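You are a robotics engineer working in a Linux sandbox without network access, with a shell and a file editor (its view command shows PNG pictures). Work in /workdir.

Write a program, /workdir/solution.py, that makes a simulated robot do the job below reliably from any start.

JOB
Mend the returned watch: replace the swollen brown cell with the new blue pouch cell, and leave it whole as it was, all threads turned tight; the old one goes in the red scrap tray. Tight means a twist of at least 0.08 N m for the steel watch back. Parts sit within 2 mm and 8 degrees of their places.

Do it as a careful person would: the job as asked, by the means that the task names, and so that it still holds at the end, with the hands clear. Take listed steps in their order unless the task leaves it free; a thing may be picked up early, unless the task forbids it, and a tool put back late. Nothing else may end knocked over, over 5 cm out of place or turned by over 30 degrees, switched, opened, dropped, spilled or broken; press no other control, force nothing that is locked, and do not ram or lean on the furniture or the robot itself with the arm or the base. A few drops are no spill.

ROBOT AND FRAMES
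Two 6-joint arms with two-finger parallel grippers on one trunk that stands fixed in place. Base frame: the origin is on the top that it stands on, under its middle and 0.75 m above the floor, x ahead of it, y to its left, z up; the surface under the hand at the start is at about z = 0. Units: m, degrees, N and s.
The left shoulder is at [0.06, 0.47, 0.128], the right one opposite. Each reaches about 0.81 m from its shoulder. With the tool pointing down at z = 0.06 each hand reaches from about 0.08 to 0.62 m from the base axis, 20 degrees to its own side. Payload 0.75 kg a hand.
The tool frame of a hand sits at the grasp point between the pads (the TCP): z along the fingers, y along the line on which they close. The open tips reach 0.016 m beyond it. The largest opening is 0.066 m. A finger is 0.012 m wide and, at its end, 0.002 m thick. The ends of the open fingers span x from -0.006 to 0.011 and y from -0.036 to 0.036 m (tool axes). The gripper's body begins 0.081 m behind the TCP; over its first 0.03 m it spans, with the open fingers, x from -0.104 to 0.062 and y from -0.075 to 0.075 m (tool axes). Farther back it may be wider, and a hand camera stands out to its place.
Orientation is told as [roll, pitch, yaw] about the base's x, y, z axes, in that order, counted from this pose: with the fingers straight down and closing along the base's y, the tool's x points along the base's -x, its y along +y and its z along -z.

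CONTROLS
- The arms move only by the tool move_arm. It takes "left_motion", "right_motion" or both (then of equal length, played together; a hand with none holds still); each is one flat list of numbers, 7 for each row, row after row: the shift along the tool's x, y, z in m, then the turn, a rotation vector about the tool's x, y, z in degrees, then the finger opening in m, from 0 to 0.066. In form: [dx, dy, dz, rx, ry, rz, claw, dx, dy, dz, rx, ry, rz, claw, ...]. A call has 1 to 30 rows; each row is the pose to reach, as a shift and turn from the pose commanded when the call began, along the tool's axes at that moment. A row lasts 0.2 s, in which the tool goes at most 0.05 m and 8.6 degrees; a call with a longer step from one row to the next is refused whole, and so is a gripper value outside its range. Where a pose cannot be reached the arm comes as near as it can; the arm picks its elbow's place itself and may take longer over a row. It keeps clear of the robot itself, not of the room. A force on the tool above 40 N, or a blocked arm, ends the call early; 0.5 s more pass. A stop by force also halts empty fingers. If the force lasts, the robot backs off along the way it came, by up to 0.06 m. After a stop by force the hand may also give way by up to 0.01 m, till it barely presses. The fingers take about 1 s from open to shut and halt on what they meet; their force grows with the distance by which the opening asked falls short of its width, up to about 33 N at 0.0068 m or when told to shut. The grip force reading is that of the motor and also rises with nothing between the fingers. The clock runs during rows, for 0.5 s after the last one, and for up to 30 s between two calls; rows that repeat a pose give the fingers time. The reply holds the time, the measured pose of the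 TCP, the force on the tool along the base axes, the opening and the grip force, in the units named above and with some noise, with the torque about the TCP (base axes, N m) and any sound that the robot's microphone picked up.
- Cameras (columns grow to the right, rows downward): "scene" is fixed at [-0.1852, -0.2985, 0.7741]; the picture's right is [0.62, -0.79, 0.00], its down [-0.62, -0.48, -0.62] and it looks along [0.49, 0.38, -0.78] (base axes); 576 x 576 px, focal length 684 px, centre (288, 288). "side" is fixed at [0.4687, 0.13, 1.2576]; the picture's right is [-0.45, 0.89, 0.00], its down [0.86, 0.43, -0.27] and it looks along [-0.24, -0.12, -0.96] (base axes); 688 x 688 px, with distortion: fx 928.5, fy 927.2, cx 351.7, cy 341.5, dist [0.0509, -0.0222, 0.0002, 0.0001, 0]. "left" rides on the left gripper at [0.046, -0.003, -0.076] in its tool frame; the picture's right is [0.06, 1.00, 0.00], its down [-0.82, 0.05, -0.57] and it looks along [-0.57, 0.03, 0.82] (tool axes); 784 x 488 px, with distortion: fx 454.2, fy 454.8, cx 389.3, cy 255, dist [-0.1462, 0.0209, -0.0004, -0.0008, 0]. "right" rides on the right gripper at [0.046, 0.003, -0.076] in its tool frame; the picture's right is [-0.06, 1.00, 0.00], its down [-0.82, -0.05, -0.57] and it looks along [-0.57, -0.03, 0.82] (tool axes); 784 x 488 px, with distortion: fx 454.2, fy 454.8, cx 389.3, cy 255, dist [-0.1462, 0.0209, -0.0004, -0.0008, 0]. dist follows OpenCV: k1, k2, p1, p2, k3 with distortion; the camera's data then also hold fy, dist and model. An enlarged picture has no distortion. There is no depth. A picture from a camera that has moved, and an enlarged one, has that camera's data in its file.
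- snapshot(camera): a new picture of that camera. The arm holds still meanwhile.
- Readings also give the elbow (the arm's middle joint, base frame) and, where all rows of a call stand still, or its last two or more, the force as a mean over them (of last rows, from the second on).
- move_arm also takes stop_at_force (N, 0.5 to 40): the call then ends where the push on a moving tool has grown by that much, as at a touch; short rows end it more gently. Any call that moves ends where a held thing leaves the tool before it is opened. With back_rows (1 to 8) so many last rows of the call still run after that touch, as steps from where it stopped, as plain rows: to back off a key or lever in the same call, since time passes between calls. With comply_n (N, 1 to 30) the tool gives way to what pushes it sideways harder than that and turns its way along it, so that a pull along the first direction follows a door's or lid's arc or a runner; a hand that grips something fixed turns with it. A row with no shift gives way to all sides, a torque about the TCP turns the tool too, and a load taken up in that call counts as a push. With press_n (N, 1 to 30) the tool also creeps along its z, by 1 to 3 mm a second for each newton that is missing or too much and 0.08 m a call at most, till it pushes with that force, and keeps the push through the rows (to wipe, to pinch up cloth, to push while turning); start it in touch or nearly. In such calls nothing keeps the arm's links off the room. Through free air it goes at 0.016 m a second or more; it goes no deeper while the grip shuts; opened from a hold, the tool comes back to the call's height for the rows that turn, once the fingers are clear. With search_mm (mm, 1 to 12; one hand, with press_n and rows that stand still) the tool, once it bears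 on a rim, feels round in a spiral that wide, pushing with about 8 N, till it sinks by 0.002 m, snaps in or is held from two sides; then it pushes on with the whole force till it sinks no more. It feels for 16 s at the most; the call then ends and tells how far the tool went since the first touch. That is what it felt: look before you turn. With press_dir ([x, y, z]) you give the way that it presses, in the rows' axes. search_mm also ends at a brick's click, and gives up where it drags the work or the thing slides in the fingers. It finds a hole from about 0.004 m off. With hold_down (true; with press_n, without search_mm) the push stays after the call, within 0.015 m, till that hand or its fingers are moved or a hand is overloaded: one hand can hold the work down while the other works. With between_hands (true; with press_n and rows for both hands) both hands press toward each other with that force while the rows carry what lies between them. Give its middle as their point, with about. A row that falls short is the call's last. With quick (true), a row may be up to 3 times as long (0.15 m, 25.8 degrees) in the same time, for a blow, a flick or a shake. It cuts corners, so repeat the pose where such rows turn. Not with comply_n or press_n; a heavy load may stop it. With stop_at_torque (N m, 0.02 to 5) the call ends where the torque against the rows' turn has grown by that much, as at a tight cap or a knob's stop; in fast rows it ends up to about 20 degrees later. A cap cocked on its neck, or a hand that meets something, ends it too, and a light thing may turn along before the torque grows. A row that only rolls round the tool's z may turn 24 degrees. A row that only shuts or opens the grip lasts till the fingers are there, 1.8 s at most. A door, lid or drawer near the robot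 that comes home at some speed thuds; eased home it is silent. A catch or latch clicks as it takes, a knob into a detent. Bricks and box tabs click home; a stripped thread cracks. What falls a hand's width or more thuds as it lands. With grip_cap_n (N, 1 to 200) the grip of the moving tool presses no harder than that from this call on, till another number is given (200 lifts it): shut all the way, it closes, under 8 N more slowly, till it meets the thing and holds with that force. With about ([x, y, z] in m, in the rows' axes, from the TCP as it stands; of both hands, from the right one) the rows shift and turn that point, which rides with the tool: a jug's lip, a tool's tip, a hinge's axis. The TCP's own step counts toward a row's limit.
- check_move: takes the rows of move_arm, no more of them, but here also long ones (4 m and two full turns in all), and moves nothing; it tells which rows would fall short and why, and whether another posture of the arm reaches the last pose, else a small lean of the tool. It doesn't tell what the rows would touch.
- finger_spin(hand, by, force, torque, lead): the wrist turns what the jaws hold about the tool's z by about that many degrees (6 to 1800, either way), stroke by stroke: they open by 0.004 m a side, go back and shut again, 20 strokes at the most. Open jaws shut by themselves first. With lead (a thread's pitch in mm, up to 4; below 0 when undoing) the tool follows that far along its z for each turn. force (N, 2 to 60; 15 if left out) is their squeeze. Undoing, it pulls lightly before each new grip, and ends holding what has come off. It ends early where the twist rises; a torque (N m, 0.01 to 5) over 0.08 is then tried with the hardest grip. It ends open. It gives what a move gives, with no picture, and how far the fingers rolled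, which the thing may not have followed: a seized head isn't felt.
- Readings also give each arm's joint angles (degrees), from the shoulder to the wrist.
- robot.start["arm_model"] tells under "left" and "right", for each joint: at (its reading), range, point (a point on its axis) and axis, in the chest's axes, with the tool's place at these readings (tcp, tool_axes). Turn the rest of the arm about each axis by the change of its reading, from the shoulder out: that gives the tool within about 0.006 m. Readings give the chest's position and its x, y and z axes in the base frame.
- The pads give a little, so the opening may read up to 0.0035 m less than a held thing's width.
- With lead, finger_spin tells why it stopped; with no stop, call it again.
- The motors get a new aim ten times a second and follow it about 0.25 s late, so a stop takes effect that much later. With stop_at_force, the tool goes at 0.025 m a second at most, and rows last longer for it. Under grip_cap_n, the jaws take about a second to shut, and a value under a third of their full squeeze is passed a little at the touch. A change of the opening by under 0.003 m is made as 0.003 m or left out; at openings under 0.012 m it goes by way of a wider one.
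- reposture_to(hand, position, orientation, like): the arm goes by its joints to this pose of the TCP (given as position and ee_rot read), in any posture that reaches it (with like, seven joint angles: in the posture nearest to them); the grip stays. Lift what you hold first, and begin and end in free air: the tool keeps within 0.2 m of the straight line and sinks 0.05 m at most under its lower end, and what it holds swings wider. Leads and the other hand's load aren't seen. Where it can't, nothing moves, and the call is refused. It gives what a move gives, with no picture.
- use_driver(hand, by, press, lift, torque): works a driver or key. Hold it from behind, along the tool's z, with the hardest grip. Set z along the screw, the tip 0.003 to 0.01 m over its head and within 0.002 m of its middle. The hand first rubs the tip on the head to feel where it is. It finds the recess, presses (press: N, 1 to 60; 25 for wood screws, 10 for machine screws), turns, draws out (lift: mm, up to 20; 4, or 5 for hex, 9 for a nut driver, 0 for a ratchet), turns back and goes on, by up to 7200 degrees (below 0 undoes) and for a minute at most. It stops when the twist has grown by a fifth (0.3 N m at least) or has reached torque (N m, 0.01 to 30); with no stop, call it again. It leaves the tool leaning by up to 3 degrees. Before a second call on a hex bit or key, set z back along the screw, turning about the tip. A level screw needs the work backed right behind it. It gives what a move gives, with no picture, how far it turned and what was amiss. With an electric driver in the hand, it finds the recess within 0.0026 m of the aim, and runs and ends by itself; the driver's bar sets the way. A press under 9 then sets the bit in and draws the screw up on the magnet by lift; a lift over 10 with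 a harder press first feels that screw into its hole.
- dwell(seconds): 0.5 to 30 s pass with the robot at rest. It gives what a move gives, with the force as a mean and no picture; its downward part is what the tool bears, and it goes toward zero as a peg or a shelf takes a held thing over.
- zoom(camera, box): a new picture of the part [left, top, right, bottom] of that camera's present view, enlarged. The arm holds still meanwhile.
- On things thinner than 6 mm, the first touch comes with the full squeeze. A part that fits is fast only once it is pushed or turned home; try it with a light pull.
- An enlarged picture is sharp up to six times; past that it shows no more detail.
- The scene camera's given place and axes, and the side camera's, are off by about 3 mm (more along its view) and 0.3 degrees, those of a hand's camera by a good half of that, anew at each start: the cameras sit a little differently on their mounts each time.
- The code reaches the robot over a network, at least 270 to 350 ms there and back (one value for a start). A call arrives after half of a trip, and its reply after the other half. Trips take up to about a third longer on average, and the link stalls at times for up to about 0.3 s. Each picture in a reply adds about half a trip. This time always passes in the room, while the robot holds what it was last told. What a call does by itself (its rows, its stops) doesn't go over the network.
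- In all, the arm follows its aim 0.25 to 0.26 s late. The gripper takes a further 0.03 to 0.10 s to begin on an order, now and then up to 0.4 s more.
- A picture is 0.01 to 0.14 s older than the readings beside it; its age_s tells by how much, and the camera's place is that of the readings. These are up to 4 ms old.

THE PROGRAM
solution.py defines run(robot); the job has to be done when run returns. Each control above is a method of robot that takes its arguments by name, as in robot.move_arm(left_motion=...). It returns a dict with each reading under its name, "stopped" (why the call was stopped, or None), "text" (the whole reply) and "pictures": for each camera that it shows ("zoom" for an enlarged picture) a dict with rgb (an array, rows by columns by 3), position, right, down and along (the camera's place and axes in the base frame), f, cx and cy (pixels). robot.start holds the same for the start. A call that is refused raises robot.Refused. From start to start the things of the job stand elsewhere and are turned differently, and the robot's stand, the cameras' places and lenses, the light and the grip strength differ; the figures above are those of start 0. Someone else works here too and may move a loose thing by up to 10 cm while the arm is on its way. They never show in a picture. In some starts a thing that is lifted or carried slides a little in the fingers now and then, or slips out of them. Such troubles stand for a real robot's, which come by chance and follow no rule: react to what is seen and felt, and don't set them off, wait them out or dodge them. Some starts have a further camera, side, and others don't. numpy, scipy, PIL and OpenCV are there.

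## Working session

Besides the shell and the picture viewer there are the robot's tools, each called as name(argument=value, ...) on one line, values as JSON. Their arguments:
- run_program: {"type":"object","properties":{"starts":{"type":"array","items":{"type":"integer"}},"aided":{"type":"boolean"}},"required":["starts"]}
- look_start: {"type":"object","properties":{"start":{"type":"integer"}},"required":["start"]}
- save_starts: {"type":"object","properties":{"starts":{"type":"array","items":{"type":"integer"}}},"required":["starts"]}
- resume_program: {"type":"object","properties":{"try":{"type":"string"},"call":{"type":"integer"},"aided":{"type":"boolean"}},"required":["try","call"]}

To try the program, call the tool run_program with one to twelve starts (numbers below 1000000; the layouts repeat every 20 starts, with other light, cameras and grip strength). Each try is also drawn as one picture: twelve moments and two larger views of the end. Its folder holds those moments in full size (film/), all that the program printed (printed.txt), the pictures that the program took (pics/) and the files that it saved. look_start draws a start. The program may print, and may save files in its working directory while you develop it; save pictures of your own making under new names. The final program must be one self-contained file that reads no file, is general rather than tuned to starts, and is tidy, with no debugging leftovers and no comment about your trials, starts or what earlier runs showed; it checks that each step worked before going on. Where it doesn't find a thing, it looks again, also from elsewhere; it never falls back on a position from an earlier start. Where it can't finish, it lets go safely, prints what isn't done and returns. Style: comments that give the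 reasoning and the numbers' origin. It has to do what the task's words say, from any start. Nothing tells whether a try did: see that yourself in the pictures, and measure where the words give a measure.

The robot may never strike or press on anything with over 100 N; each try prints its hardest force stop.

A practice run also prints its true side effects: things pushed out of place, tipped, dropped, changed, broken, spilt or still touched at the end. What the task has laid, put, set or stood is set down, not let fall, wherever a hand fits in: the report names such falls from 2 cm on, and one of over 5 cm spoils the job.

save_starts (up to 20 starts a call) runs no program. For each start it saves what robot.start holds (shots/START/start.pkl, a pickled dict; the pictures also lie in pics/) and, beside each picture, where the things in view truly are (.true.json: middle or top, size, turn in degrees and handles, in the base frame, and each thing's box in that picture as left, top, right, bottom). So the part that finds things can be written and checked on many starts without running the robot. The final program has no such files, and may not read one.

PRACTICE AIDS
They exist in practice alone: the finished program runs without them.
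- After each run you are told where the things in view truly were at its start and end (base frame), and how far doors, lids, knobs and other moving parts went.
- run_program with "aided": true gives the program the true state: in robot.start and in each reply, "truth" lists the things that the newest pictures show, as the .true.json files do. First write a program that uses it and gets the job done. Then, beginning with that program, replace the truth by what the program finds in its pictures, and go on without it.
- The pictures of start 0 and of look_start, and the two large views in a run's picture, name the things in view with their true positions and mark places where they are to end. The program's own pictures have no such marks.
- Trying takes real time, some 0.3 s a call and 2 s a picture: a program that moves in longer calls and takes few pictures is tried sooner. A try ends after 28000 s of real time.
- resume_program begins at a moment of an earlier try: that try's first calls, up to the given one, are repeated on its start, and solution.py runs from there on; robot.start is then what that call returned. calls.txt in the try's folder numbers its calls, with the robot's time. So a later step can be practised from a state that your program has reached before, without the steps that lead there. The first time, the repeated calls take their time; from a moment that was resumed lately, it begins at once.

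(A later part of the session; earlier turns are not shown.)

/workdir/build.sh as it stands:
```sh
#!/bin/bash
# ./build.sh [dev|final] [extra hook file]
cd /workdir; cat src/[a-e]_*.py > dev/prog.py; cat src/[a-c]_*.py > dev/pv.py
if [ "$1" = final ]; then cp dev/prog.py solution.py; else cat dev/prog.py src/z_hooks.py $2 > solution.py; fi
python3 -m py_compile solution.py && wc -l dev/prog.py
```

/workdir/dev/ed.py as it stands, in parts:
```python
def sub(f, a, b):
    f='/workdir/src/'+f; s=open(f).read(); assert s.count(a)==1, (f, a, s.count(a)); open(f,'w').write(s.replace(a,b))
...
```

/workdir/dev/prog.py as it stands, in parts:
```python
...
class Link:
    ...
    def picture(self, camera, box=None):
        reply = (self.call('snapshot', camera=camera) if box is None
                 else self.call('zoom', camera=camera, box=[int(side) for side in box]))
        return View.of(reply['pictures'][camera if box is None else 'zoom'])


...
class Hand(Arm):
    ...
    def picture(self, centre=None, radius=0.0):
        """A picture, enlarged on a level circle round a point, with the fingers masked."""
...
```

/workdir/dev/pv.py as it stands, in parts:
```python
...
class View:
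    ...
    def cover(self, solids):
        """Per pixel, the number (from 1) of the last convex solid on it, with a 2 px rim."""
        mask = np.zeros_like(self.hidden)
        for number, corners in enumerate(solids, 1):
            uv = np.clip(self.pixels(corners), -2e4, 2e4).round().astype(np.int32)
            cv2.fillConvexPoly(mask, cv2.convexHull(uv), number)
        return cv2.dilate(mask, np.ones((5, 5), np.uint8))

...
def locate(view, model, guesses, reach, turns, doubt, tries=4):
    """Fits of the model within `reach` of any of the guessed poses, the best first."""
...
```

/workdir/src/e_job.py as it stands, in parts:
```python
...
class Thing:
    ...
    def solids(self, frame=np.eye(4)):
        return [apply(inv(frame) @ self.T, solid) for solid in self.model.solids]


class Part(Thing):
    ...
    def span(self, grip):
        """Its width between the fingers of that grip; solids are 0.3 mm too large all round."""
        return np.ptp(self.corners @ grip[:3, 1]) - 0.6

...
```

```bash
cd /workdir && sed -n 1,400p src/e_job.py
```

```text
# ---------------------------------------------------------------- the job

class Thing:
    """Something with a pose that is kept relative to what carries it: a site, a hand or,
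    with None, the bench."""

    def __init__(self, name, model, period):
        self.name, self.model, self.period = name, model, period  # it looks alike every `period`
        self.on, self.local = None, None

    @property
    def T(self):
        return self.local if self.on is None else self.on.T @ self.local

    def lies(self, on, T):
        self.on, self.local = on, T if on is None else inv(on.T) @ T

    def named_alike(self, T):
        """A new pose of it, with its ends named as near as can be to how they were."""
        return T @ flat(yaw=180 * round(wrapped(yaw_of(self.T) - yaw_of(T)) / 180))

    def turns(self, about=None):
        """The turns to try in a picture: a few about the expected one, or all there are."""
        yaws = range(-about, about + 1, 6) if about else range(-self.period, 0, 6)
        return [flat(yaw=yaw) for yaw in (yaws if self.period else [0])]

    def solids(self, frame=np.eye(4)):
        return [apply(inv(frame) @ self.T, solid) for solid in self.model.solids]


class Part(Thing):
    """A piece of the watch.
    seat: height of its foot in the watch.  catch: how far above that it meets its guides.
    perch: how far above it the part stays till it is pressed or screwed home.
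    tips: height of the fingertips over its foot.  yaws: of the hand against the part.
    spare: by how much the fingers open wider than it.  force: of the grip.
    tumbled: a model for when it does not lie face up."""

    def __init__(self, name, model, period, *, seat, catch, tips, yaws, spare, force, perch=0.0, tumbled=None):
        super().__init__(name, model, period)
        self.seat, self.catch, self.perch, self.tumbled = flat(z=seat), catch, perch, tumbled
        self.tips, self.yaws, self.spare, self.force = tips, yaws, spare, force
        self.corners = np.vstack(model.solids)
        self.middle = flat(z=(self.corners[:, 2].min() + self.corners[:, 2].max()) / 2)
        self.width, self.opening, self.lost = 0.0, OPEN, False  # as of the latest grip

    @property
    def face_up(self):
        return tilt_of(self.T) < 50

    def span(self, grip):
        """Its width between the fingers of that grip; solids are 0.3 mm too large all round."""
        return np.ptp(self.corners @ grip[:3, 1]) - 0.6

    def lose(self):
        self.lies(None, self.T)
        self.lost = True

    def postures(self):
        """The turns for all the ways it may lie after a fall.  A flat part comes to lean on a
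        rib by up to 45 degrees, but has no room to turn over."""
        yaws = range(0, 180, 12 if self.period else 30)
        slopes = (0, -22, 22) if self.period else [0]
        rolls = range(0, 360, 30) if self.tumbled else (0, -22, 22, -44, 44)
        return [self.middle @ flat(yaw=yaw) @ pose(turn=(0, slope, 0)) @ pose(turn=(roll, 0, 0)) @ inv(self.middle)
                for yaw, slope, roll in itertools.product(yaws, slopes, rolls)]


RIB = 12.0  # the ribs' top
TRAY_FLOOR = 4.0
THREAD_START = 20.9  # the back's foot there
STROKE = (-30.0, 90.0)  # the hand's headings at the ends of a stroke on the back


class Job:
    def __init__(self, robot):
        self.link = Link(robot)
        self.right, self.left = Hand(self.link, 'right'), Hand(self.link, 'left')
        self.working = None  # the one hand that is over the bench
        self.watch = Thing('watch', holder_model(shut=True), 180)
        self.rest = Thing('parts rest', rest_model(), 180)
        self.tray = Thing('scrap tray', tray_model(), 180)
        # The cells are taken by their long sides, between the corner guides; the coil across
        # the clip, where the fingers have room; the clip by its ends, hard enough to pull it.
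        cell = dict(seat=21.43, catch=2.0, yaws=(180, 0), spare=8, force=8)
        self.old = Part('swollen cell', cell_model(new=False), 180, tips=0.8, **cell)
        self.new = Part('new cell', cell_model(new=True), 180, tips=1.3, **cell)
        self.clip = Part('clip', clip_model(), 180, seat=21.43, catch=5.0, perch=1.35, tips=3.0,
                         yaws=(90, -90), spare=8, force=200, tumbled=tumbled_clip_model())
        self.coil = Part('coil', coil_model(), 0, seat=27.9, catch=2.6, tips=-0.7,
                         yaws=(180, 0), spare=10, force=8)
        self.back = Part('back', back_model(), 0, seat=19.3, catch=5.3, perch=2.4, tips=6.1,
                         yaws=(90, -90), spare=12, force=20)
        self.sites = [self.rest, self.watch, self.tray]
        self.parts = [self.old, self.new, self.clip, self.coil, self.back]
        self.shut_height, self.strokes = None, 0

    # -------- seeing

    def sight(self, hand, site, view, reach, first=False):
        """Fit the site in this view, and with it level the hand.  Tells whether it is there."""
        model = site.model.under([s for p in self.parts if p.on is site for s in p.solids(site.T)])
        view.hidden = view.fingers | view.cover([s for p in self.parts if p.on is hand for s in p.solids(view.pose)])
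        X = inv(view.pose) @ site.T
        fits = []
        if not first:
            fits += locate(view, model, [X], min(reach, 10), [flat()], (3, 3, 3, 0.6, 0.6, 1.5))
        if first or reach > 10 and fits[0].share < 0.8:
            # Before a hand has seen anything it may be 10 mm and 6 degrees off.
            doubt = (10, 10, 10, 4, 4, 5) if first else (5, 5, 4, 1, 1, 4)
            guesses = [X @ flat(z=lift) for lift in (-7, 0, 7)]
            fits += locate(view, model, guesses, reach, site.turns(18), doubt, 8)
        view.hidden = view.fingers
        fit = max(fits, key=lambda fit: fit.merit)
        if fit.share < 0.65 or fit.count < 25:
            return False
        site.local = hand.level_by(view, fit.X)
        return True

    def spot(self, view, part, reach, about=6):
        """The part's pose in this view, near where it is thought to be; or None."""
        under = flat(*part.T[:3, 3])
        turns = [turn @ inv(under) @ part.T for turn in part.turns(about)]
        doubt = (3, 3, 3, 4, 4, 6 if part.period else 0.01)
        model = part.model if part.face_up or not part.tumbled else part.tumbled
        fit = locate(view, model, [inv(view.pose) @ under], reach, turns, doubt)[0]
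        trusted = fit.share > 0.72 and fit.count > 80 if model is part.tumbled else self.trusts(part, fit)
        return view.pose @ fit.X if trusted else None

    @staticmethod
    def trusts(part, fit):
        return fit.share > 0.62 and fit.count > 30 and fit.weakest > 0.25

    def arrive(self, hand, site):
        """From travelling height, make sure of a site; someone may have moved it."""
        view = hand.picture()
        if not self.sight(hand, site, view, 70):
            print(f'the {site.name} is not where it was')
            self.find_site(hand, site)
            raise Trouble(f'the {site.name} has been found again')
        return view

    def look(self, hand, site, part):
        """One close picture of a part and of the site under it."""
        view = hand.picture(part.T[:3, 3], 90 if site is self.tray else 0.6 * site.model.radius if site else 45)
        if site and not self.sight(hand, site, view, 5):
            self.arrive(hand, site)
            view = hand.picture()
        T = self.spot(view, part, 7 if site else 22)  # with no site to go by, the arm's errors count
        if T is None and part.on is hand:  # it may have slid far round in the fingers
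            T = self.spot(view, part, 15, 18)
        if T is None:
            if part.on is not hand:
                part.lose()
            raise Trouble(f'the {part.name} is not where it should be')
        if part.on is hand:
            part.local = inv(hand.corrected(view.read)) @ T
        else:
            part.lies(site, T)

    def suggestions(self, site):
        """Where the fixed cameras see the site within the arms' reach, the best first."""
        found = []
        for camera in {'scene', 'side'} & set(self.link.robot.start['pictures']):
            view = self.link.picture(camera)
            tiles = [inv(view.pose) @ flat(x, y) for x in (80, 280) for y in (-300, -100, 100, 300)]
            fit = locate(view, site.model, tiles, 100, site.turns(), (5, 5, 3, 0.5, 0.5, 5))[0]
            if fit.share > 0.45:
                found.append((fit.share, view.pose @ fit.X))
        for _, T in sorted(found, key=lambda hit: -hit[0]):
            yield flat(*T[:2, 3], 0, yaw_of(T))

    def overlook(self, hand, x, y, height):
        """Put the hand where its camera has that point just ahead of the fingertips: before
        it, or beside it where that would be too near the shoulder."""
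        yaw = hand.bearing(flat(x, y))
        if norm((x, y) - hand.shoulder[:2]) < 260 + 0.3 * height:
            yaw += 90 * np.sign(hand.shoulder[1])
        for back in 0.3 * height, 0.3 * height + 40, 0.3 * height + 80:
            goal = hand.clear(flat(x, y, 0, yaw) @ tips_at(-back, 0, height, 0))
            if hand.strain(goal) < np.inf:
                hand.cross(goal, height)
                return True
        return False

    def guesses(self, hand, site):
        """Where to try for a site: where it was, where the fixed cameras see it, the same with
        the arm out of their way, and where the hand sees it along the middle of the bench."""
        if site.local is not None:
            yield site.T
        yield from self.suggestions(site)
        if hand.held:
            hand.cross(tips_at(*self.watch.T[:2, 3], 0, heading(hand.T)))
        else:
            self.park(hand)
        yield from self.suggestions(site)
        for y in np.sign(hand.shoulder[1]) * np.array([250, 120, -10]):
            if self.overlook(hand, 160, y, CRUISE if hand.held else 200):
                view = hand.picture()
                tiles = [inv(view.pose) @ flat(x, y) for x in (70, 250)]
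                fit = locate(view, site.model, tiles, 100, site.turns(), (10, 10, 10, 4, 4, 5), 8)[0]
                if fit.share > 0.45:
                    T = view.pose @ fit.X
                    yield flat(*T[:2, 3], 0, yaw_of(T))

    def find_site(self, hand, site):
        for guess in self.guesses(hand, site):
            site.local = guess if site.local is None else site.named_alike(guess)
            if self.overlook(hand, *guess[:2, 3], CRUISE if hand.held else 120):
                if not hand.knows_fingers and hand.opening > OPEN - 1:
                    hand.find_fingers()
                if self.sight(hand, site, hand.picture(), 50, first=True):
                    return
        raise Stuck(f'the {site.name} is not to be seen')

    def site_under(self, T):
        for site, size in (self.watch, (42, 42)), (self.rest, (85, 45)), (self.tray, (65, 50)):
            if (np.abs(apply(inv(site.T), T[:3, 3])[:2]) < size).all():
                return site
        return None

    def patches(self, view, part, x, y):
        """Places round (x, y), the nearest first, with a patch that is neither bench nor the
        rest's plate nor a known thing; and the bench's warmth.  Measured against that, shade
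        is up to 0.3 warmer, white is 0.3 to 0.5 colder and the plate more than 1.2."""
        known = [s for thing in self.sites + self.parts if thing is not part for s in thing.solids(view.pose)]
        view.hidden = view.fingers | (view.cover(known) > 1)  # the first solid is the plate
        top = view.overhead(inv(view.pose) @ flat(x, y), 8, 300, 0.5)
        warm, free = top.planes[WARM], top.hidden == 0
        bench = np.percentile(warm[free & (warm > -0.4)], 60)
        odd = np.uint8(free & ((warm > bench + 0.4) | (warm < bench - 0.2) & (warm > bench - 0.9)))
        odd = cv2.morphologyEx(odd, cv2.MORPH_OPEN, np.ones((4, 4)))  # drops the seams of colours
        _, labels, sizes, middles = cv2.connectedComponentsWithStats(cv2.dilate(odd, np.ones((17, 17))))
        areas = np.bincount(labels[odd > 0], minlength=len(sizes)) / 4
        offsets = (middles[(areas > 15) & (sizes[:, 2:4].max(1) < 140)] - 300) * (0.5, -0.5)
        return [(x + dx, y + dy, 5) for dx, dy in sorted(offsets, key=norm)], bench

    def sighting(self, hand, part, place, reach, bench):
        """The share and pose of the best match of a part that lies anyhow near the place."""
        def likely(fit):
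            if not part.tumbled:
                return self.trusts(part, fit)
            # The clip's edges may run either way, so much else fits them: it must be white too.
            inside = [(x, y, 5.8) for x in np.linspace(-13, 13, 9) for y in (-4, 0, 4)]
            u, v = np.clip(view.pixels(apply(fit.X, inside)), 0, view.size - 1).round().astype(int).T
            white = (np.abs(view.planes[WARM][v, u] - bench + 0.45) < 0.35) & (view.planes[LIGHT][v, u] > 55)
            return (fit.count > 80 and (white & (view.fingers[v, u] == 0)).mean() > 0.8
                    and self.room([apply(view.pose @ fit.X, (0, 0, 6.4))], part) > -2.5)

        view = hand.picture(place, part.model.radius + reach + 8)
        if not part.tumbled:
            view.hidden = view.fingers | view.cover([s for other in self.parts if other is not part
                                                     and other.on is self.rest for s in other.solids(view.pose)])
        fits = locate(view, part.tumbled or part.model, [inv(view.pose) @ flat(*place)], reach,
                      part.postures(), (5, 5, 6, 10, 10, 8), 30)
        return max(((fit.share, view.pose @ fit.X) for fit in fits if likely(fit)),
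                   key=lambda hit: hit[0], default=(0, None))

    def find_part(self, part):
        """Search round where a part was last seen, then along the row of sites."""
        last = part.T[:2, 3]
        for x, y in (last + (0, aside) for aside in (0, -60, 60, -140, 140)):
            hand = self.use(self.left if y > 90 else self.right)
            hand.rise_to(CRUISE)
            hand.grip(OPEN)
            if not self.overlook(hand, x, y, 90):
                continue
            view = hand.picture()
            self.sight(hand, min(self.sites, key=lambda site: norm(site.T[:2, 3] - (x, y))), view, 20)
            places, bench = self.patches(view, part, x, y)
            # On top of a known thing it makes no patch.
            for place, reach in [(place, 14) for place in places[:4]] + [((x, y, z), 30) for z in (22, 6)]:
                share, T = self.sighting(hand, part, place, reach, bench)
                if share > 0.6:
                    share, T = self.sighting(hand, part, (T @ part.middle)[:3, 3] - part.middle[:3, 3], 5, bench)
                if share > (0.72 if reach == 14 else 0.85):
                    part.lies(self.site_under(T), part.named_alike(T))
                    part.lost = False
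                    if part is self.new:
                        self.read_label(hand)
                    return
        raise Stuck(f'the {part.name} is not to be seen')

    def find_new_cell(self, hand):
        view = hand.picture(self.rest.T[:3, 3], 90)
        self.sight(hand, self.rest, view, 5)
        guesses = [inv(view.pose) @ self.rest.T @ flat(x, 0, RIB) for x in (-56, 0, 56)]
        fit = locate(view, self.new.model, guesses, 35, self.new.turns(), (3, 3, 1, 2, 2, 6), 4)[0]
        if self.trusts(self.new, fit):
            self.new.lies(self.rest, view.pose @ fit.X)
            self.read_label(hand)
        else:
            self.new.local, self.new.lost = self.rest.T, True

    def read_label(self, hand):
        """Name the new cell's ends so that its print will read as the leaflet shows it: of the
        two lines of white print on the blue label, the longer one lies toward -y."""
        view = hand.picture(self.new.T[:3, 3], 20)
        T = self.spot(view, self.new, 5)
        if T is not None:
            ends = np.array([(s * x, y, 5) for s in (1, -1) for x in np.linspace(3.6, 5.2, 9)
                             for y in np.linspace(-3.4, -1.0, 9)])
            whiteness = []
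            for turn in 0, 180:
                u, v = view.pixels(apply(inv(view.pose) @ T @ flat(yaw=turn), ends)).round().astype(int).T
                whiteness.append(view.planes[LIGHT][v, u].mean())
            self.new.lies(self.new.on, T @ flat(yaw=180 * np.argmax(whiteness)))

    # -------- carrying

    def park(self, hand):
        """Out beside its own shoulder, clear of the bench, the cameras and the other hand."""
        hand.cross(tips_at(320, hand.shoulder[1], 0, 0), 200)

    def use(self, hand):
        if self.working not in (None, hand):
            self.park(self.working)
        self.working = hand
        return hand

    def grip_on(self, part, yaw, pitch=0.0):
        """The tool's pose in the part's frame.  A pitched fingertip, 10 mm wide, hangs lower.
        The back is held on the wrist's own axis, so that a roll turns it in its thread."""
        grip = tips_at(0, 0, part.tips + 5 * np.sin(np.radians(pitch)), yaw, pitch)
        return grip @ flat(TIP[0]) if part is self.back else grip

    def choose(self, part, goals):
        """A hand and a grip that reach both the part and one of the goals; pitching the hand
        outward lengthens its reach by 35 mm for each 10 degrees."""
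        for pitch, hand in itertools.product((0, 10, 20), (self.right, self.left)):
            grips = [self.grip_on(part, yaw, pitch) for yaw in part.yaws]
            strains = [hand.strain(part.T @ grip) + min(hand.strain(goal @ grip) for goal in goals)
                       for grip in grips]
            if min(strains) < np.inf:
                return hand, grips[np.argmin(strains)]
        raise Stuck(f'no hand reaches the {part.name} and its place')

    def straddle(self, hand, part, grip, spare=None, within=FINE):
        """Bring the open fingers round the part."""
        def goal(lift=0.0):
            T = part.T
            if tilt_of(T) < 4:  # it lies level; less than that is the fit's own error
                T = flat(*T[:3, 3], yaw_of(T))
            return above(T @ grip, lift)

        part.width = part.span(grip)
        part.opening = part.width + (spare or part.spare)
        hand.cross(goal())
        if not part.on:  # while the fingers are still wide apart
            self.look(hand, None, part)
        hand.grip(part.opening)
        if part.on:
            self.arrive(hand, part.on)
        hand.go(goal(14), ROUGH, 2)
        self.look(hand, part.on, part)
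        hand.go(goal(6), ROUGH)
        self.look(hand, part.on, part)
        if not hand.go(goal(), within, 5, free=False):
            raise Trouble(f'the fingers do not get round the {part.name}')

    def clasp(self, hand, part, force=None):
        hand.grip(0, force or part.force)
        if abs(hand.opening - part.width + 1) > 3:  # the pads give, so it reads up to 3.5 less
            hand.grip(part.opening)
            raise Trouble(f'the fingers have missed the {part.name}')
        part.lies(hand, part.T)
        hand.held = part

    def pull(self, hand, lifts):
        """Lift what is held.  The arm is a spring of about 1.1 N/mm, so a part that sits tight
        is pulled the harder the higher the lift.  Tells whether it came."""
        start = hand.T
        for lift in lifts:
            hand.move(above(start, lift), 20, free=False)
            if hand.T[2, 3] > start[2, 3] + 5:
                return True
        hand.go(start, tries=3, free=False)
        return False

    def take(self, part, goals):
        hand, grip = self.choose(part, goals)
        site = part.on
        self.straddle(self.use(hand), part, grip)
        self.clasp(hand, part)
        # The clip may take 25 N; on the back a hard pull would tear the case from its pins.
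        if not self.pull(hand, (14,) if part is self.back else (14, 22, 29, 35)):
            part.lies(site, part.T)
            hand.release(part.opening)
            raise Trouble(f'the {part.name} does not come')
        return hand

    def lower(self, hand, part, site, spot):
        """Bring the held part down onto a spot of the site.  In the watch it is lined up just
        over its guides, and a picture must show it between them; else it goes up again."""
        def goal(lift):
            return above(site.T @ spot, lift) @ inv(part.local)

        hand.cross(goal(0))
        self.arrive(hand, site)
        if site is self.tray:  # its rim is out of sight from inside it, so feel for its floor
```

```bash
cd /workdir && sed -n 400,720p src/e_job.py; cat src/z_hooks.py dev/x_drop.py dev/x_short.py dev/ed.py
```

```text
        if site is self.tray:  # its rim is out of sight from inside it, so feel for its floor
            hand.move(goal(8), 40)
            return hand.move(goal(-3), 15, free=False)
        hand.go(goal(part.catch + 6), ROUGH, 3)
        self.look(hand, site, part)
        if site is not self.watch:
            return hand.go(goal(0.2), ROUGH, 3, free=False)
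        for _ in range(4):
            for _ in range(3):
                hand.go(goal(part.catch + 1.2))
                self.look(hand, site, part)
                if (np.abs(gap(hand.T, goal(part.catch + 1.2))) < 1.5 * FINE * (1, 1, 2, 1, 1, 1)).all():
                    break
            hand.go(goal(part.perch + 0.2), tries=3, free=False)
            self.look(hand, site, part)
            if self.sits(part, site, spot):
                return
            hand.move(above(hand.T, part.catch + 2), 15, free=False)
        raise Trouble(f'the {part.name} does not go in')

    def put(self, hand, part, site, spot):
        self.lower(hand, part, site, spot)
        part.lies(site, part.T)
        hand.release(part.opening)
        hand.move(above(hand.T, 10), 20)
        if site is self.tray:
            hand.rise_to(CRUISE)
        self.look(hand, site, part)

    def sits(self, part, site, spot):
        T = inv(site.T) @ part.T
        off = gap(spot, T)
        if site is self.tray:  # anywhere on its floor
            return (np.abs(T[:2, 3]) < (55, 40)).all() and off[2] < 12
        if site is self.rest:
            return norm(off[:2]) < 4 and tilt_of(T) < 8
        turned = abs(wrapped(off[5], part.period)) if part.period else 0
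        return norm(off[:2]) < 1.2 and off[2] < 1.2 + part.perch and turned < 4 and tilt_of(T) < 4

    def bring(self, part, site, spots):
        """Move a part to one of the spots of a site."""
        self.recover(part)
        if part.on is site and any(self.sits(part, site, spot) for spot in spots):
            return
        hand = part.on if isinstance(part.on, Hand) else self.take(part, [site.T @ s for s in spots])
        spot = min(spots, key=lambda spot: hand.strain(site.T @ spot @ inv(part.local)))
        self.put(hand, part, site, spot)
        if not self.sits(part, site, spot):
            raise Trouble(f'the {part.name} does not sit right')

    def lay_aside(self, part):
        """Onto free ribs of the rest: the back over two, the coil on one, and the clip astride
        one, its bridge being 5 mm over its feet."""
        others = [p.local[:2, 3] for p in self.parts if p.on is self.rest and p is not part]
        places = [(x, y) for x in (0, 50, -50) for y in (22, -22)]
        if part is self.back:
            places = [(56, 0), (-56, 0), (0, 0)]
        x, y = max((p for p in places if all(norm(p - other) > 40 for other in others)),
                   key=lambda p: norm(apply(self.rest.T, (*p, 0)) - self.right.shoulder))
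        z, yaw = RIB - 5 * (part is self.clip), 0 if part is self.coil else 90
        self.bring(part, self.rest, [flat(x, y, z, yaw + turn) for turn in (0, 180)])

    # -------- strayed parts

    def room(self, points, part):
        """How far the points stay from everything on the bench but that part."""
        solids = [s for thing in self.sites + self.parts if thing is not part for s in thing.solids()]
        hulls = [(cv2.convexHull(np.float32(s[:, :2])), s[:, 2].max()) for s in solids]
        return min(max(-cv2.pointPolygonTest(hull, (x, y), True), z - top)
                   for hull, top in hulls for x, y, z in points)

    def loose_grips(self, part, pitch=0.0):
        """Grips through the middle of a part that lies anyhow, the best first: with room for
        the fingers, closing nearly level, and if that allows it across the usual sides."""
        yaws = part.yaws[0] + np.arange(0, 360, 90 if part.period else 15)
        axes = [flat(yaw=yaw)[:3, 1] for yaw in yaws] + [(0, 0, 1), (0, 0, -1)]
        ranked = []
        for (number, axis), depth in itertools.product(enumerate(axes), (1.2, -0.8)):
            x, y, z = part.T[:3, :3] @ axis
            slope = np.degrees(np.arcsin(np.clip(z, -1, 1)))
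            tool = (flat(*(part.T @ part.middle)[:3, 3], np.degrees(np.arctan2(-x, y)))
                    @ pose(turn=(slope, 0, 0)) @ tips_at(0, 0, -depth, 0, pitch))
            grip = inv(part.T) @ tool
            # The fingers' outer sides, at their ends and 8 mm higher, opened 3 mm a side.
            fingers = [TIP + (along, s * (part.span(grip) / 2 + out), -up) for s in (1, -1)
                       for along in (-5, 5) for out, up in ((3, 1), (6, 1), (9, 8))]
            merit = min(self.room(apply(tool, fingers), part), 1) - abs(slope) / 10 + (number in (0, 2)) + depth / 4
            if abs(slope) < 36:
                ranked.append((merit, grip))
        return [grip for _, grip in sorted(ranked, key=lambda entry: -entry[0])]

    def bare_place(self, part):
        """Bench between the mast and the right arm's base, with room for the fingers and, on
        the robot's side, for the hand's body when that is pitched low.  The leaflet begins
        80 mm beyond the watch, and the bench ends 310 mm before it."""
        for x, y in itertools.product(self.watch.T[0, 3] - np.arange(100, 260, 10), (-230, -250, -210, -270)):
            if self.room([(x, y, -100)], part) > 48 and self.room([(x - 110, y, -100)], part) > 80:
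                return flat(x, y)
        raise Stuck('there is no bare place on the bench')

    def set_down(self, hand, part, tool):
        """Lower the hand in that attitude till the part stops it, and let go."""
        hand.cross(tool)
        foot = apply(tool @ part.local, part.corners)[:, 2].min()
        for lift in range(12, -13, -3):
            hand.move(above(tool, lift - foot), 30 if lift == 12 else 10, free=lift > 6)
            if lift < 6 and hand.T[2, 3] > tool[2, 3] + lift - foot + 2.5:
                break
        part.lose()
        hand.release(part.opening + 4)
        hand.rise_to(CRUISE)

    def shift(self, part):
        """Take a part that lies badly to bare bench, or the swollen cell straight to the tray.
        A tumbled clip is gripped there with the hand pitched in and let go with it pitched out.
        It needs 73 degrees to come onto its next face; 78 leave the hand's body 20 mm up."""
        place = self.tray.T if part is self.old else self.bare_place(part)
        tumbled = part.tumbled and not part.face_up
        lined_up = tumbled and not part.on and norm(gap(part.T, place)[:2]) < 60 and abs(part.T[1, 0]) > 0.9
        for grip, hand in itertools.product(self.loose_grips(part, -28 if lined_up else 0), (self.right, self.left)):
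            if lined_up and abs(heading(part.T @ grip)) > 30:
                continue
            tipping = tumbled and abs(grip[0, 1]) > 0.9  # held by its ends
            tool = tips_at(*place[:2, 3], 0, 0 if tipping else -90 * np.sign(hand.shoulder[1]), 50 if tipping else 0)
            if hand.strain(part.T @ grip) < 135 and hand.strain(tool) < np.inf:
                self.straddle(self.use(hand), part, grip, 6, ROUGH)
                self.clasp(hand, part, 10)
                self.pull(hand, (14,))
                return self.set_down(hand, part, tool)
        raise Stuck(f'no hand reaches the {part.name}')

    def recover(self, part):
        """Find a part that has strayed, and see to it that it can be taken the usual way."""
        for _ in range(10):
            if not part.lost:
                return
            self.find_part(part)
            if part is self.old and self.sits(part, self.tray, flat(z=TRAY_FLOOR)):
                return
            if tilt_of(part.T) < 12:
                off = wrapped(heading(self.loose_grips(part)[0]) - part.yaws[0], 180)
                if not part.period:  # a round part can be taken from any side
                    part.local = part.local @ flat(yaw=off)
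                if not part.period or abs(off) < 45:
                    return
            part.lost = True
            self.shift(part)
        raise Stuck(f'the {part.name} does not come to lie right')

    # -------- the steps

    def survey(self):
        for hand in self.left, self.right:
            hand.take_command()
            hand.move(flat(min(240 - hand.T[0, 3], 0)) @ hand.T)  # back from the leaflet
            self.park(hand)
            hand.find_fingers()
        self.find_site(self.use(self.left), self.tray)
        self.find_site(self.use(self.right), self.rest)
        self.find_new_cell(self.right)
        self.find_site(self.right, self.watch)
        for part in self.old, self.clip, self.coil, self.back:
            part.on, part.local = self.watch, part.seat
        self.watch.model = holder_model(shut=False)

    def over_back(self, yaw):
        return flat(*self.watch.T[:2, 3], self.back.seat[2, 3]) @ self.grip_on(self.back, yaw)

    def on_thread(self):
        return self.back.on is self.watch and self.sits(self.back, self.watch, self.back.seat)

    def take_back(self, hand, yaw):
        """Let go of the back, and grip it anew with the hand at that heading."""
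        hand.release(self.back.opening)
        hand.roll(yaw - heading(hand.T), 8)
        hand.go(self.over_back(yaw), FINE * (2, 2, 2, 1, 1, 4))
        hand.grip(0, self.back.force)

    def unscrew(self):
        hand, back = self.right, self.back
        self.recover(back)
        if not self.on_thread():
            return
        self.straddle(self.use(hand), back, self.grip_on(back, STROKE[0] - yaw_of(back.T)))
        if self.shut_height is None:
            self.shut_height = back.local[2, 3]
        if not self.strokes:
            hand.grip(0, 200)
            hand.roll(10, 2)  # this breaks it loose; so short a slip would do no harm
        while self.strokes < 10:
            if self.strokes >= 5:  # the thread is a turn and a half long
                self.clasp(hand, back)
                back.lies(hand, flat(*back.T[:2, 3], THREAD_START, heading(hand.T) - back.yaws[0]))
                if self.pull(hand, (14,)):
                    return
                back.lies(self.watch, back.T)
            if self.strokes:
                self.take_back(hand, STROKE[0])
            if hand.roll(STROKE[1] - heading(hand.T), 6, stop_at_torque=0.2):
                raise Trouble('the back sticks in its thread')
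            self.strokes += 1
        raise Stuck('the back does not come off')

    def press_clip(self):
        """Two fingertips, one on each side of the peg, push ever harder till it is home."""
        clip = self.clip
        self.bring(clip, self.watch, [clip.seat])
        hand = self.use(self.right)
        for depth in 10, 16, 22, 28, 28:
            bridge = flat(*clip.T[:3, 3], yaw_of(clip.T)) @ tips_at(0, 0, 6.42, 90)
            hand.grip(16)
            hand.go(above(bridge, 4), ROUGH)
            hand.go(above(bridge, 1.5))
            hand.move(above(bridge, -depth), 20, free=False)
            hand.send([hand.slack()])
            hand.move(above(bridge, 6), 20)
            hand.grip(clip.opening)
            self.look(hand, self.watch, clip)
            # It snaps as it takes.  Unheard, only the hardest push is trusted.
            snapped = self.link.heard and 'snap' in self.link.heard[-1]
            if clip.local[2, 3] < clip.seat[2, 3] + 0.8 and (snapped or depth == 28):
                return
        raise Trouble('the clip does not go home')

    def twist(self, hand):
        """The torque against turning clockwise, as a mean of three readings."""
        readings = []
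        for _ in range(3):
            hand.send([hand.aim])
            readings.append(hand.value('ft_torque')[2])
        return np.mean(readings)

    def screw_on(self):
        back = self.back
        start = back.seat @ flat(yaw=STROKE[1] - back.yaws[0] - yaw_of(self.watch.T))
        self.recover(back)
        if self.on_thread():
            hand = self.use(self.right)
            self.straddle(hand, back, self.grip_on(back, STROKE[1] - yaw_of(back.T)))
            self.clasp(hand, back)
        else:
            hand = back.on if isinstance(back.on, Hand) else self.take(back, [self.watch.T @ start])
            self.lower(hand, back, self.watch, start)
            hand.move(above(self.watch.T @ start, -1) @ inv(back.local), 10, free=False)
        back.lies(self.watch, self.watch.T @ back.seat)
        hand.held = None
        for _ in range(9):
            if hand.roll(STROKE[0] - STROKE[1], 4.2, stop_at_torque=0.12):
                break
            self.take_back(hand, STROKE[1])
        hand.release(back.opening)
        self.look(hand, self.watch, back)
        if abs(back.local[2, 3] - self.shut_height) > 0.5:
            raise Stuck('the back does not go down its thread')

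    def tighten(self):
        hand, back = self.right, self.back
        hand.go(self.over_back(heading(hand.T)) @ flat(-TIP[0]), FINE * (2, 2, 2, 1, 1, 4))
        hand.grip(0, 200)
        for _ in range(25):
            hand.send([hand.aim @ flat(TIP[0], yaw=0.8) @ flat(-TIP[0])] * 2)
            twist = self.twist(hand)
            if twist > 0.22:
                break
        hand.claw = back.opening
        hand.send([hand.aim])
        if twist <= 0.22:
            raise Trouble('the back does not get tight')
        print(f'the back is tight at {twist:.2f} N m')

    def steps(self):
        watch, tray = self.watch, self.tray
        return [
            ('find the watch, the rest and the tray', self.survey),
            ('unscrew the back', self.unscrew),
            ('lay the back aside', lambda: self.lay_aside(self.back)),
            ('take out the coil', lambda: self.lay_aside(self.coil)),
            ('take out the clip', lambda: self.lay_aside(self.clip)),
            ('put the swollen cell in the tray',
             lambda: self.bring(self.old, tray, [flat(z=TRAY_FLOOR, yaw=a) for a in (0, 90, 180, 270)])),
            ('put in the new cell', lambda: self.bring(self.new, watch, [self.new.seat])),
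            ('put back the clip', self.press_clip),
            ('put back the coil', lambda: self.bring(self.coil, watch, [self.coil.seat])),
            ('screw on the back', self.screw_on),
            ('tighten the back', self.tighten)]

    def mend(self):
        steps = self.steps()
        try:
            while steps:
                for _ in range(10):
                    try:
                        steps[0][1]()
                        break
                    except Trouble as why:
                        print(f'{steps[0][0]}: {why}')
                        for hand in self.right, self.left:
                            if hand.claw == 0 and not hand.held:
                                hand.claw = min(hand.opening + 10, OPEN)
                                hand.send([hand.slack()] * 4)
                else:
                    raise Stuck('ten tries have failed')
                steps.pop(0)
        except Stuck as why:
            print(f'Giving up: {why}.  Not done: {"; ".join(name for name, _ in steps)}.')
        else:
            print('The watch is mended.')
        if self.working:
            self.working.release(OPEN)
            self.working.cross(self.working.T, 120)


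def run(robot):
    Job(robot).mend()


# ======== development hooks
import pickle, time, sys, functools, traceback, os
np.set_printoptions(precision=2, suppress=True, linewidth=200)
_LOG = None; _JOB = None; _N = [0]; _REC = []
def _log(*a):
    t = _JOB.link.readings['clock'] if _JOB else 0
    _LOG.write('%6.1f ' % t + ' '.join(str(x) for x in a) + '\n'); _LOG.flush()
_print = print
def print(*a):
    _print(*a); _log('PRINT', *a)
def _wrap(cls, name, before=None, after=None):
    f = getattr(cls, name)
    @functools.wraps(f)
    def g(self, *a, **k):
        if before: before(self, *a, **k)
        r = f(self, *a, **k)
        if after: after(self, r, *a, **k)
        return r
    setattr(cls, name, g)
def _nm(a): return [getattr(x, 'name', getattr(x, 'side', None)) for x in a if hasattr(x, 'name') or hasattr(x, 'side')]
def _p(T): return '%s %s' % (T[:3, 3], turn_of(T))
_NAMES = {}
_locate = locate
def locate(view, model, guesses, reach, turns, doubt, tries=4):
    t0 = time.process_time(); fits = _locate(view, model, guesses, reach, turns, doubt, tries); f = fits[0]
    name = next((t.name for t in [_JOB.watch, _JOB.rest, _JOB.tray] + _JOB.parts if t.model.edges is model.edges or getattr(t, 'tumbled', None) is model), 'other')
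    g = guesses[len(guesses) // 2]
    _log('   fit', 'pic%d' % getattr(view, 'n', -1), name, 'r%g share %.2f n%d weak %.2f' % (reach, f.share, f.count, f.weakest), 'off', gap(np.eye(4), inv(g) @ f.X), 'next %.2f' % (fits[1].share if len(fits) > 1 else 0), '%.1fs' % (time.process_time() - t0))
    im = getattr(view, 'im', None)
    if im is None: im = view.im = view.rgb.copy()
    for u in model.seen(view, f.X)[1]: cv2.circle(im, tuple((u * 16).astype(int)), 20, (0, 255, 0) if f.share > .62 else (255, 0, 255), -1, cv2.LINE_AA, 4)
    cv2.imwrite('o%03d.jpg' % getattr(view, 'n', 0), im[..., ::-1], [1, 80])
    return fits
def _pic(self, v, *a):
    _N[0] += 1; v.n = _N[0]
_wrap(Link, 'picture', after=_pic)
def _hpic(self, v, *a):
    pickle.dump(dict(jpg=cv2.imencode('.jpg', v.rgb, [1, 95])[1], focal=v.focal, centre=v.centre, dist=v.dist, pose=v.pose, mount=self.mount, opening=self.opening, things={t.name: t.T for t in [_JOB.watch, _JOB.rest, _JOB.tray] + _JOB.parts if t.local is not None}), open('v%03d.pkl' % v.n, 'wb'))
_wrap(Hand, 'picture', after=_hpic)
def _call(self, r, control, **k):
    if control == 'move_arm':
        s = 'left' if 'left_motion' in k else 'right'
        ex = ' | '.join(l for l in r['text'].split('\n') if not l.startswith(('left_', 'right_', 'chest', 'clock')) and l.strip())
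        ex = ' | '.join(l for l in ex.split(' | ') if 'joints allow' not in l and 'stops so far' not in l)
        if ex: _log('   TEXT', ex[:200])
_wrap(Link, 'call', after=_call)
def _sent(self, r, *a, **k):
    q = self.joints(); _REC.append(dict(t=self.link.readings['clock'], side=self.side, q=q, lead=self.chain.inverse(self.aim, q) - q, J=self.chain.forward(q)[1], F=self.value('contact_force'), M=self.value('ft_torque'), fr=self.friction(self.reading()), w=self.opening))
_wrap(Arm, 'send', after=_sent)
def _b(self, *a, **k): self._n0 = len(_REC)
_wrap(Hand, 'go', _b, lambda self, r, goal, *a, **k: _log('  go', len(_REC) - self._n0, 'err', gap(goal, self.T), 'tipz %.1f' % apply(self.T, TIP)[2], 'F', self.value('contact_force')))
_wrap(Hand, 'move', None, lambda self, r, goal, *a, **k: _log('  move', self.side[0], self.T[:3, 3].round(), 'err', gap(goal, self.T)[:3], 'F', self.value('contact_force'), 'sag', self.learnt[:3, 0], self.learnt[:3, 1]))
_wrap(Hand, 'grip', None, lambda self, r, *a, **k: _log('  grip', a, 'w %.1f f %.1f' % (self.opening, self.value('grasp_force'))))
_wrap(Hand, 'roll', None, lambda self, r, *a, **k: _log('  roll', a, 'head %.0f w %.1f' % (heading(self.T), self.opening), self.value('contact_force'), self.value('ft_torque')))
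_wrap(Job, 'look', None, lambda self, r, hand, site, part: _log('  look', part.name, 'in site', _p(inv(site.T) @ part.T) if site else _p(part.T), 'in hand ' + _p(DOWN @ pose(-TIP) @ part.local) if part.on is hand else ''))
_wrap(Job, 'read_label', None, lambda self, r, hand: _log('  label', 'yaw %.0f' % yaw_of(self.new.T)))
_wrap(Job, 'twist', None, lambda self, r, hand: _log('  twist %.3f' % r))
for _n in 'survey unscrew take put press_clip screw_on tighten find_site find_part park shift set_down'.split():
    _wrap(Job, _n, (lambda n: lambda self, *a, **k: _log(n.upper(), *_nm(a), 'real %.0f' % (time.time() - _T0)))(_n))
def run(robot):
    global _LOG, _JOB, _T0
    _T0 = time.time(); _LOG = open('log.txt', 'w')
    _JOB = Job(robot)
    try: _JOB.mend()
    except Exception as e: _log(traceback.format_exc()); print('CRASH', repr(e))
    finally: pickle.dump(_REC, open('rec.pkl', 'wb')); _log('END real %.0f' % (time.time() - _T0))

# artificial slips
_PLAN = {}
def _plan(job):
    if not _PLAN:
        r = job.link.robot.start
        rng = np.random.default_rng(int(abs(sum(r['left_position']) + 3 * sum(r['right_position'])) * 1e5) + int(r['pictures']['scene']['rgb'][::7, ::7].sum()))
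        _PLAN.update(rng=rng, n=int(rng.choice(_WHICH)), k=0)
    return _PLAN
_WHICH = [3]   # 1 back, 2 coil, 3 clip, 4 old, 5 new, 6 clip, 7 coil, 8 back
_lower = Job.lower
def _drop(self, hand, part, site, spot):
    p = _plan(self); p['k'] += 1
    if p['k'] == p['n']:
        rng = p['rng']; a, b = hand.T, site.T @ spot @ inv(part.local)
        T = between(a, b, rng.uniform(*_SHARE)); hand.cross(T)
        _log('DROP', part.name, _p(part.T))
        w = hand.claw; hand.held = None; hand.claw = part.width + 6; hand.send([hand.aim]); hand.claw = 0; hand.held = part; hand.send([hand.aim])
    return _lower(self, hand, part, site, spot)
_SHARE = (0.55, 1.0)
Job.lower = _drop
_steps = Job.steps
Job.steps = lambda self: _steps(self)[:5]
def sub(f, a, b):
    f='/workdir/src/'+f; s=open(f).read(); assert s.count(a)==1, (f, a, s.count(a)); open(f,'w').write(s.replace(a,b))
def span(f, a, b, new):
    f='/workdir/src/'+f; s=open(f).read(); assert s.count(a)==1, (f, a, s.count(a)); i=s.index(a); j=s.index(b,i+1); open(f,'w').write(s[:i]+new+s[j:])
```

```bash
cd /workdir && cat dev/r10.py; echo ------; cat dev/r11.py; echo -----; cat dev/rec.sh dev/why.sh; ls runs | tail -30
```

```text
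from r5 import *
from r4 import at
def one(a):
    d,n,px,reach,want=a; v=load(d,n); v.fingers=v.hidden; j=job(v)
    class H: picture=lambda s,*a: v
    bench={'400':.37,'407':.25,'412':.29,'500':.28,'503':.39,'507':.46,'509':.36,'511':.38,'512':.41,'516':.34}[d[-3:]]
    s,T=j.sighting(H(),j.clip,at(d,n,px,25 if reach==30 else 8),reach,bench)
    return '%s/%d want %s: %.2f %s'%(d[-12:],n,want,s,'' if T is None else 't%.0f'%tilt_of(T))
if __name__=='__main__':
    c=(392,244); cs=[('runs/029_start400',48,(370,400),14,150),('runs/029_start407',48,(470,300),14,90),('runs/030_start511',30,(378,300),14,180),('runs/030_start512',30,(385,295),14,0),('runs/031_start503',36,(390,290),14,180)]
    cs+=[('runs/031_start507',n,(390,290),14,w) for n,w in((64,146),(69,90),(74,180),(130,'-'),(164,'-'),(187,'-'),(210,'-'))]
    cs+=[('runs/031_start512',n,(390,290),14,w) for n,w in((53,'-'),(92,'-'),(101,180),(161,'-'))]+[('runs/031_start516',n,(390,290),14,'-') for n in(46,66,167)]
    cs+=[('runs/031_start516',30,(392,280),27,90),('runs/031_start509',30,c,30,0),('runs/030_start509',30,c,14,'-'),('runs/030_start516',30,c,14,'-')]
    with Pool(2) as P: print(*P.map(one,cs),sep='\n')
------
from r5 import *
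from r4 import at
ims=[]
for d,n,px,reach,bench in ('runs/029_start407',48,(470,300),14,.25),('runs/031_start516',30,(392,280),27,.34),('runs/030_start509',30,(392,244),14,.36),('runs/031_start507',69,(390,290),14,.46):
  for mask in 0,1:
    v=load(d,n); j=job(v); p=j.clip
    if mask:
        known=v.cover([s for t in j.sites+j.parts if t is not p for s in t.solids(v.pose)]); k=5+int(v.focal[0]/200)
        v.hidden=v.hidden|(known!=cv2.erode(known,np.ones((k,k),np.uint8))).astype(np.uint8)
    fits=locate(v,p.tumbled,[inv(v.pose)@flat(*at(d,n,px,10))],reach,p.postures(),(5,5,6,10,10,8),30)
    fits.sort(key=lambda f:-f.share*(f.count>80)); print(d,n,mask)
    for f in fits[:3]:
        u,w=np.clip(v.pixels(apply(f.X,[(x,y,5.8) for x in np.linspace(-13,13,9) for y in (-4,0,4)])),0,v.size-1).round().astype(int).T
        print('   %.2f n%d t%.0f'%(f.share,f.count,tilt_of(v.pose@f.X)),(v.pose@f.X@p.middle)[:3,3].round(),np.percentile(v.planes[WARM][w,u]-bench,(10,30,50,70,90)),np.percentile(v.planes[LIGHT][w,u],(10,50)).round())
    im=v.rgb.copy()
    for u in p.tumbled.seen(v,fits[0].X)[1]: cv2.circle(im,tuple(u.round().astype(int)),1,(0,255,0),-1)
    ims.append(im)
from mont import mont
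mont(ims,cols=4,sc=.48)
-----
#!/bin/bash
# compact story of a recovery
sed -n '/DROP/,$p' runs/$1/log.txt | awk '/ r27 /{n++; next} /FIND_PART|parts rest r|watch r|PARK|fit.*other|grip \((np|66)/{next} /  move/{m=$0; next} /SHIFT|SET_DOWN/{next} /  go /{g=$0; next} /grip \(0/{print g} /  fit /{printf "%s t%d %s s%d%% %s;", $3, n, $5,100*$7,$8; n=0; next} {print}' | sed -E 's/ real [0-9]+//; s/ next .*//; s/  +/ /g; s/([0-9])\.[0-9]+ /\1 /g; s/([0-9])\.[0-9]*\]/\1]/g; s/look clip in site//; s/PRINT [a-z ]*://' | cut -c1-${2:-170}
#!/bin/bash
# why.sh run_start before after [nth]: log around the nth PRINT
f=runs/$1/log.txt; n=$(grep -n PRINT $f | sed -n ${4:-1}p | cut -d: -f1); echo "== $1"
sed -n $((n-$2)),$((n+$3))p $f | sed 's/ sag .*//; s/ next .*//; s/  */ /g' | cut -c1-150
028_start302
028_start303
028_start304
028_start305
028_start307
028_start311
028_start314
028_start316
028_start317
028_start319
029_start400
029_start403
029_start407
029_start411
029_start412
030_start500
030_start503
030_start507
030_start509
030_start511
030_start512
030_start516
031_start500
031_start503
031_start507
031_start509
031_start511
031_start512
031_start516
031_start518
```

```bash
cd /workdir && cat > dev/p1.py <<'EOF'
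from ed import *
span('e_job.py', "        view = hand.picture(place, part.model.radius + reach + 8)", "        fits = locate(view, part.tumbled or part.model", '''        view = hand.picture(place, part.model.radius + reach + 8)
        if part.tumbled:  # the outlines of the known things would pass for its own
            known = view.cover(self.others(part, view.pose))
            band = np.ones((5 + int(view.focal[0] / 200),) * 2)
            view.hidden = view.fingers | (known != cv2.erode(known, band))
        else:  # the parts on the rest look too much like each other
            view.hidden = view.fingers | view.cover([s for other in self.parts if other is not part
                                                     and other.on is self.rest for s in other.solids(view.pose)])
''')
sub('e_job.py', '''        known = [s for thing in self.sites + self.parts if thing is not part for s in thing.solids(view.pose)]
        view.hidden = view.fingers | (view.cover(known) > 1)  # the first solid is the plate
''', '''        view.hidden = view.fingers | (view.cover(self.others(part, view.pose)) > 1)  # 1 is the plate
''')
sub('e_job.py', '''        solids = [s for thing in self.sites + self.parts if thing is not part for s in thing.solids()]
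        hulls = [(cv2.convexHull(np.float32(s[:, :2])), s[:, 2].max()) for s in solids]
''', '''        hulls = [(cv2.convexHull(np.float32(s[:, :2])), s[:, 2].max()) for s in self.others(part)]
''')
sub('e_job.py', '''    def site_under(self, T):''', '''    def others(self, part, frame=np.eye(4)):
        """The solids of everything on the bench but that part."""
        return [s for thing in self.sites + self.parts if thing is not part for s in thing.solids(frame)]

    def site_under(self, T):''')
EOF
cd dev && python3 p1.py && cd .. && ./build.sh && cat dev/r5.py | head -30 && cd dev && time (cd .. && PYTHONPATH=dev python3 dev/r10.py)
```

```text
1531 dev/prog.py
from cal import *
import time
from multiprocessing import Pool
cv2.setNumThreads(1)
class R: pass
def job(v):
    r=R(); r.start=pickle.load(open('shots/0/start.pkl','rb')); j=Job(r); j.watch.model=holder_model(False)
    for t in j.sites+j.parts: t.local=v.p['things'][t.name]
    return j
def one(a):
    d,n,true=a; v=load(d,n); j=job(v); part=j.clip
    j.rest.local=load(d,n+1).p['things']['parts rest']; v.pose=load(d,n+1).pose
    x,y=part.T[:2,3]; t0=time.time(); places=[]; out='%s true %s'%(d[-3:],true)
    for share,T in j.sightings(v,part,[(x+a,y,6) for a in (0,-100,100)]+[(x,y,24)],55,10):
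        place=(T@part.middle)[:3,3]-part.middle[:3,3]
        if share>.5 and len(places)<4 and all(norm(place-o)>12 for o in places): places.append(place); out+=' | %.2f %s t%d'%(share,place.round(),tilt_of(T))
    return out+' %.0fs'%(time.time()-t0)
if __name__=='__main__':
    cases=[('runs/029_start400',47,(218,-245)),('runs/029_start407',47,(5,-183)),('runs/029_start412',47,(73,-144))]+[('runs/030_start%d'%s,29,t) for s,t in ((500,(268,-247)),(503,(202,-187)),(507,(89,-230)),(509,(145,-175,30)),(511,(141,-190)),(512,(116,-188)),(516,(105,-187,16)))]
    with Pool(2) as P:
        for o in P.map(one,cases): print(o)
    for s in range(20):
        import json
        d={}
        for f in glob.glob(f'shots/{s}/pics/*.true.json'):
            for t in json.load(open(f)): d[t['name']]=t
        j=job(load('runs/030_start500',29))
        for site,k in (j.rest,'small blue parts rest'),(j.watch,'round watch case'),(j.tray,'red scrap tray'): site.local=flat(*1e3*np.array(d[k]['centre'][:2]),0,d[k]['yaw'])
        for p in j.parts: p.local=j.rest.T
        try: print(s,j.bare_place(j.clip)[:2,3],end='; ')Traceback (most recent call last):
  File "/workdir/dev/r10.py", line 1, in <module>
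    from r5 import *
  File "/workdir/dev/r5.py", line 1, in <module>
    from cal import *
  File "/workdir/dev/cal.py", line 2, in <module>
    from prog import *
  File "/workdir/dev/prog.py", line 16, in <module>
    import cv2
ModuleNotFoundError: No module named 'cv2'

real	0m0.073s
user	0m0.055s
sys	0m0.016s
```

```bash
cd /workdir && echo $PYTHONPATH; time python3 dev/r10.py
```

```text
029_start400/48 want 150: 0.86 t155
029_start407/48 want 90: 0.91 t89
030_start511/30 want 180: 0.94 t179
030_start512/30 want 0: 0.93 t14
031_start503/36 want 180: 0.91 t177
031_start507/64 want 146: 0.91 t153
031_start507/69 want 90: 0.94 t89
031_start507/74 want 180: 0.99 t179
031_start507/130 want -: 0.00 
031_start507/164 want -: 0.00 
031_start507/187 want -: 0.00 
031_start507/210 want -: 0.66 t117
031_start512/53 want -: 0.00 
031_start512/92 want -: 0.00 
031_start512/101 want 180: 0.92 t174
031_start512/161 want -: 0.68 t59
031_start516/46 want -: 0.00 
031_start516/66 want -: 0.00 
031_start516/167 want -: 0.00 
031_start516/30 want 90: 0.70 t61
031_start509/30 want 0: 0.83 t5
030_start509/30 want -: 0.70 t34
030_start516/30 want -: 0.00 
real	0m9.993s
user	0m18.375s
sys	0m0.271s
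```

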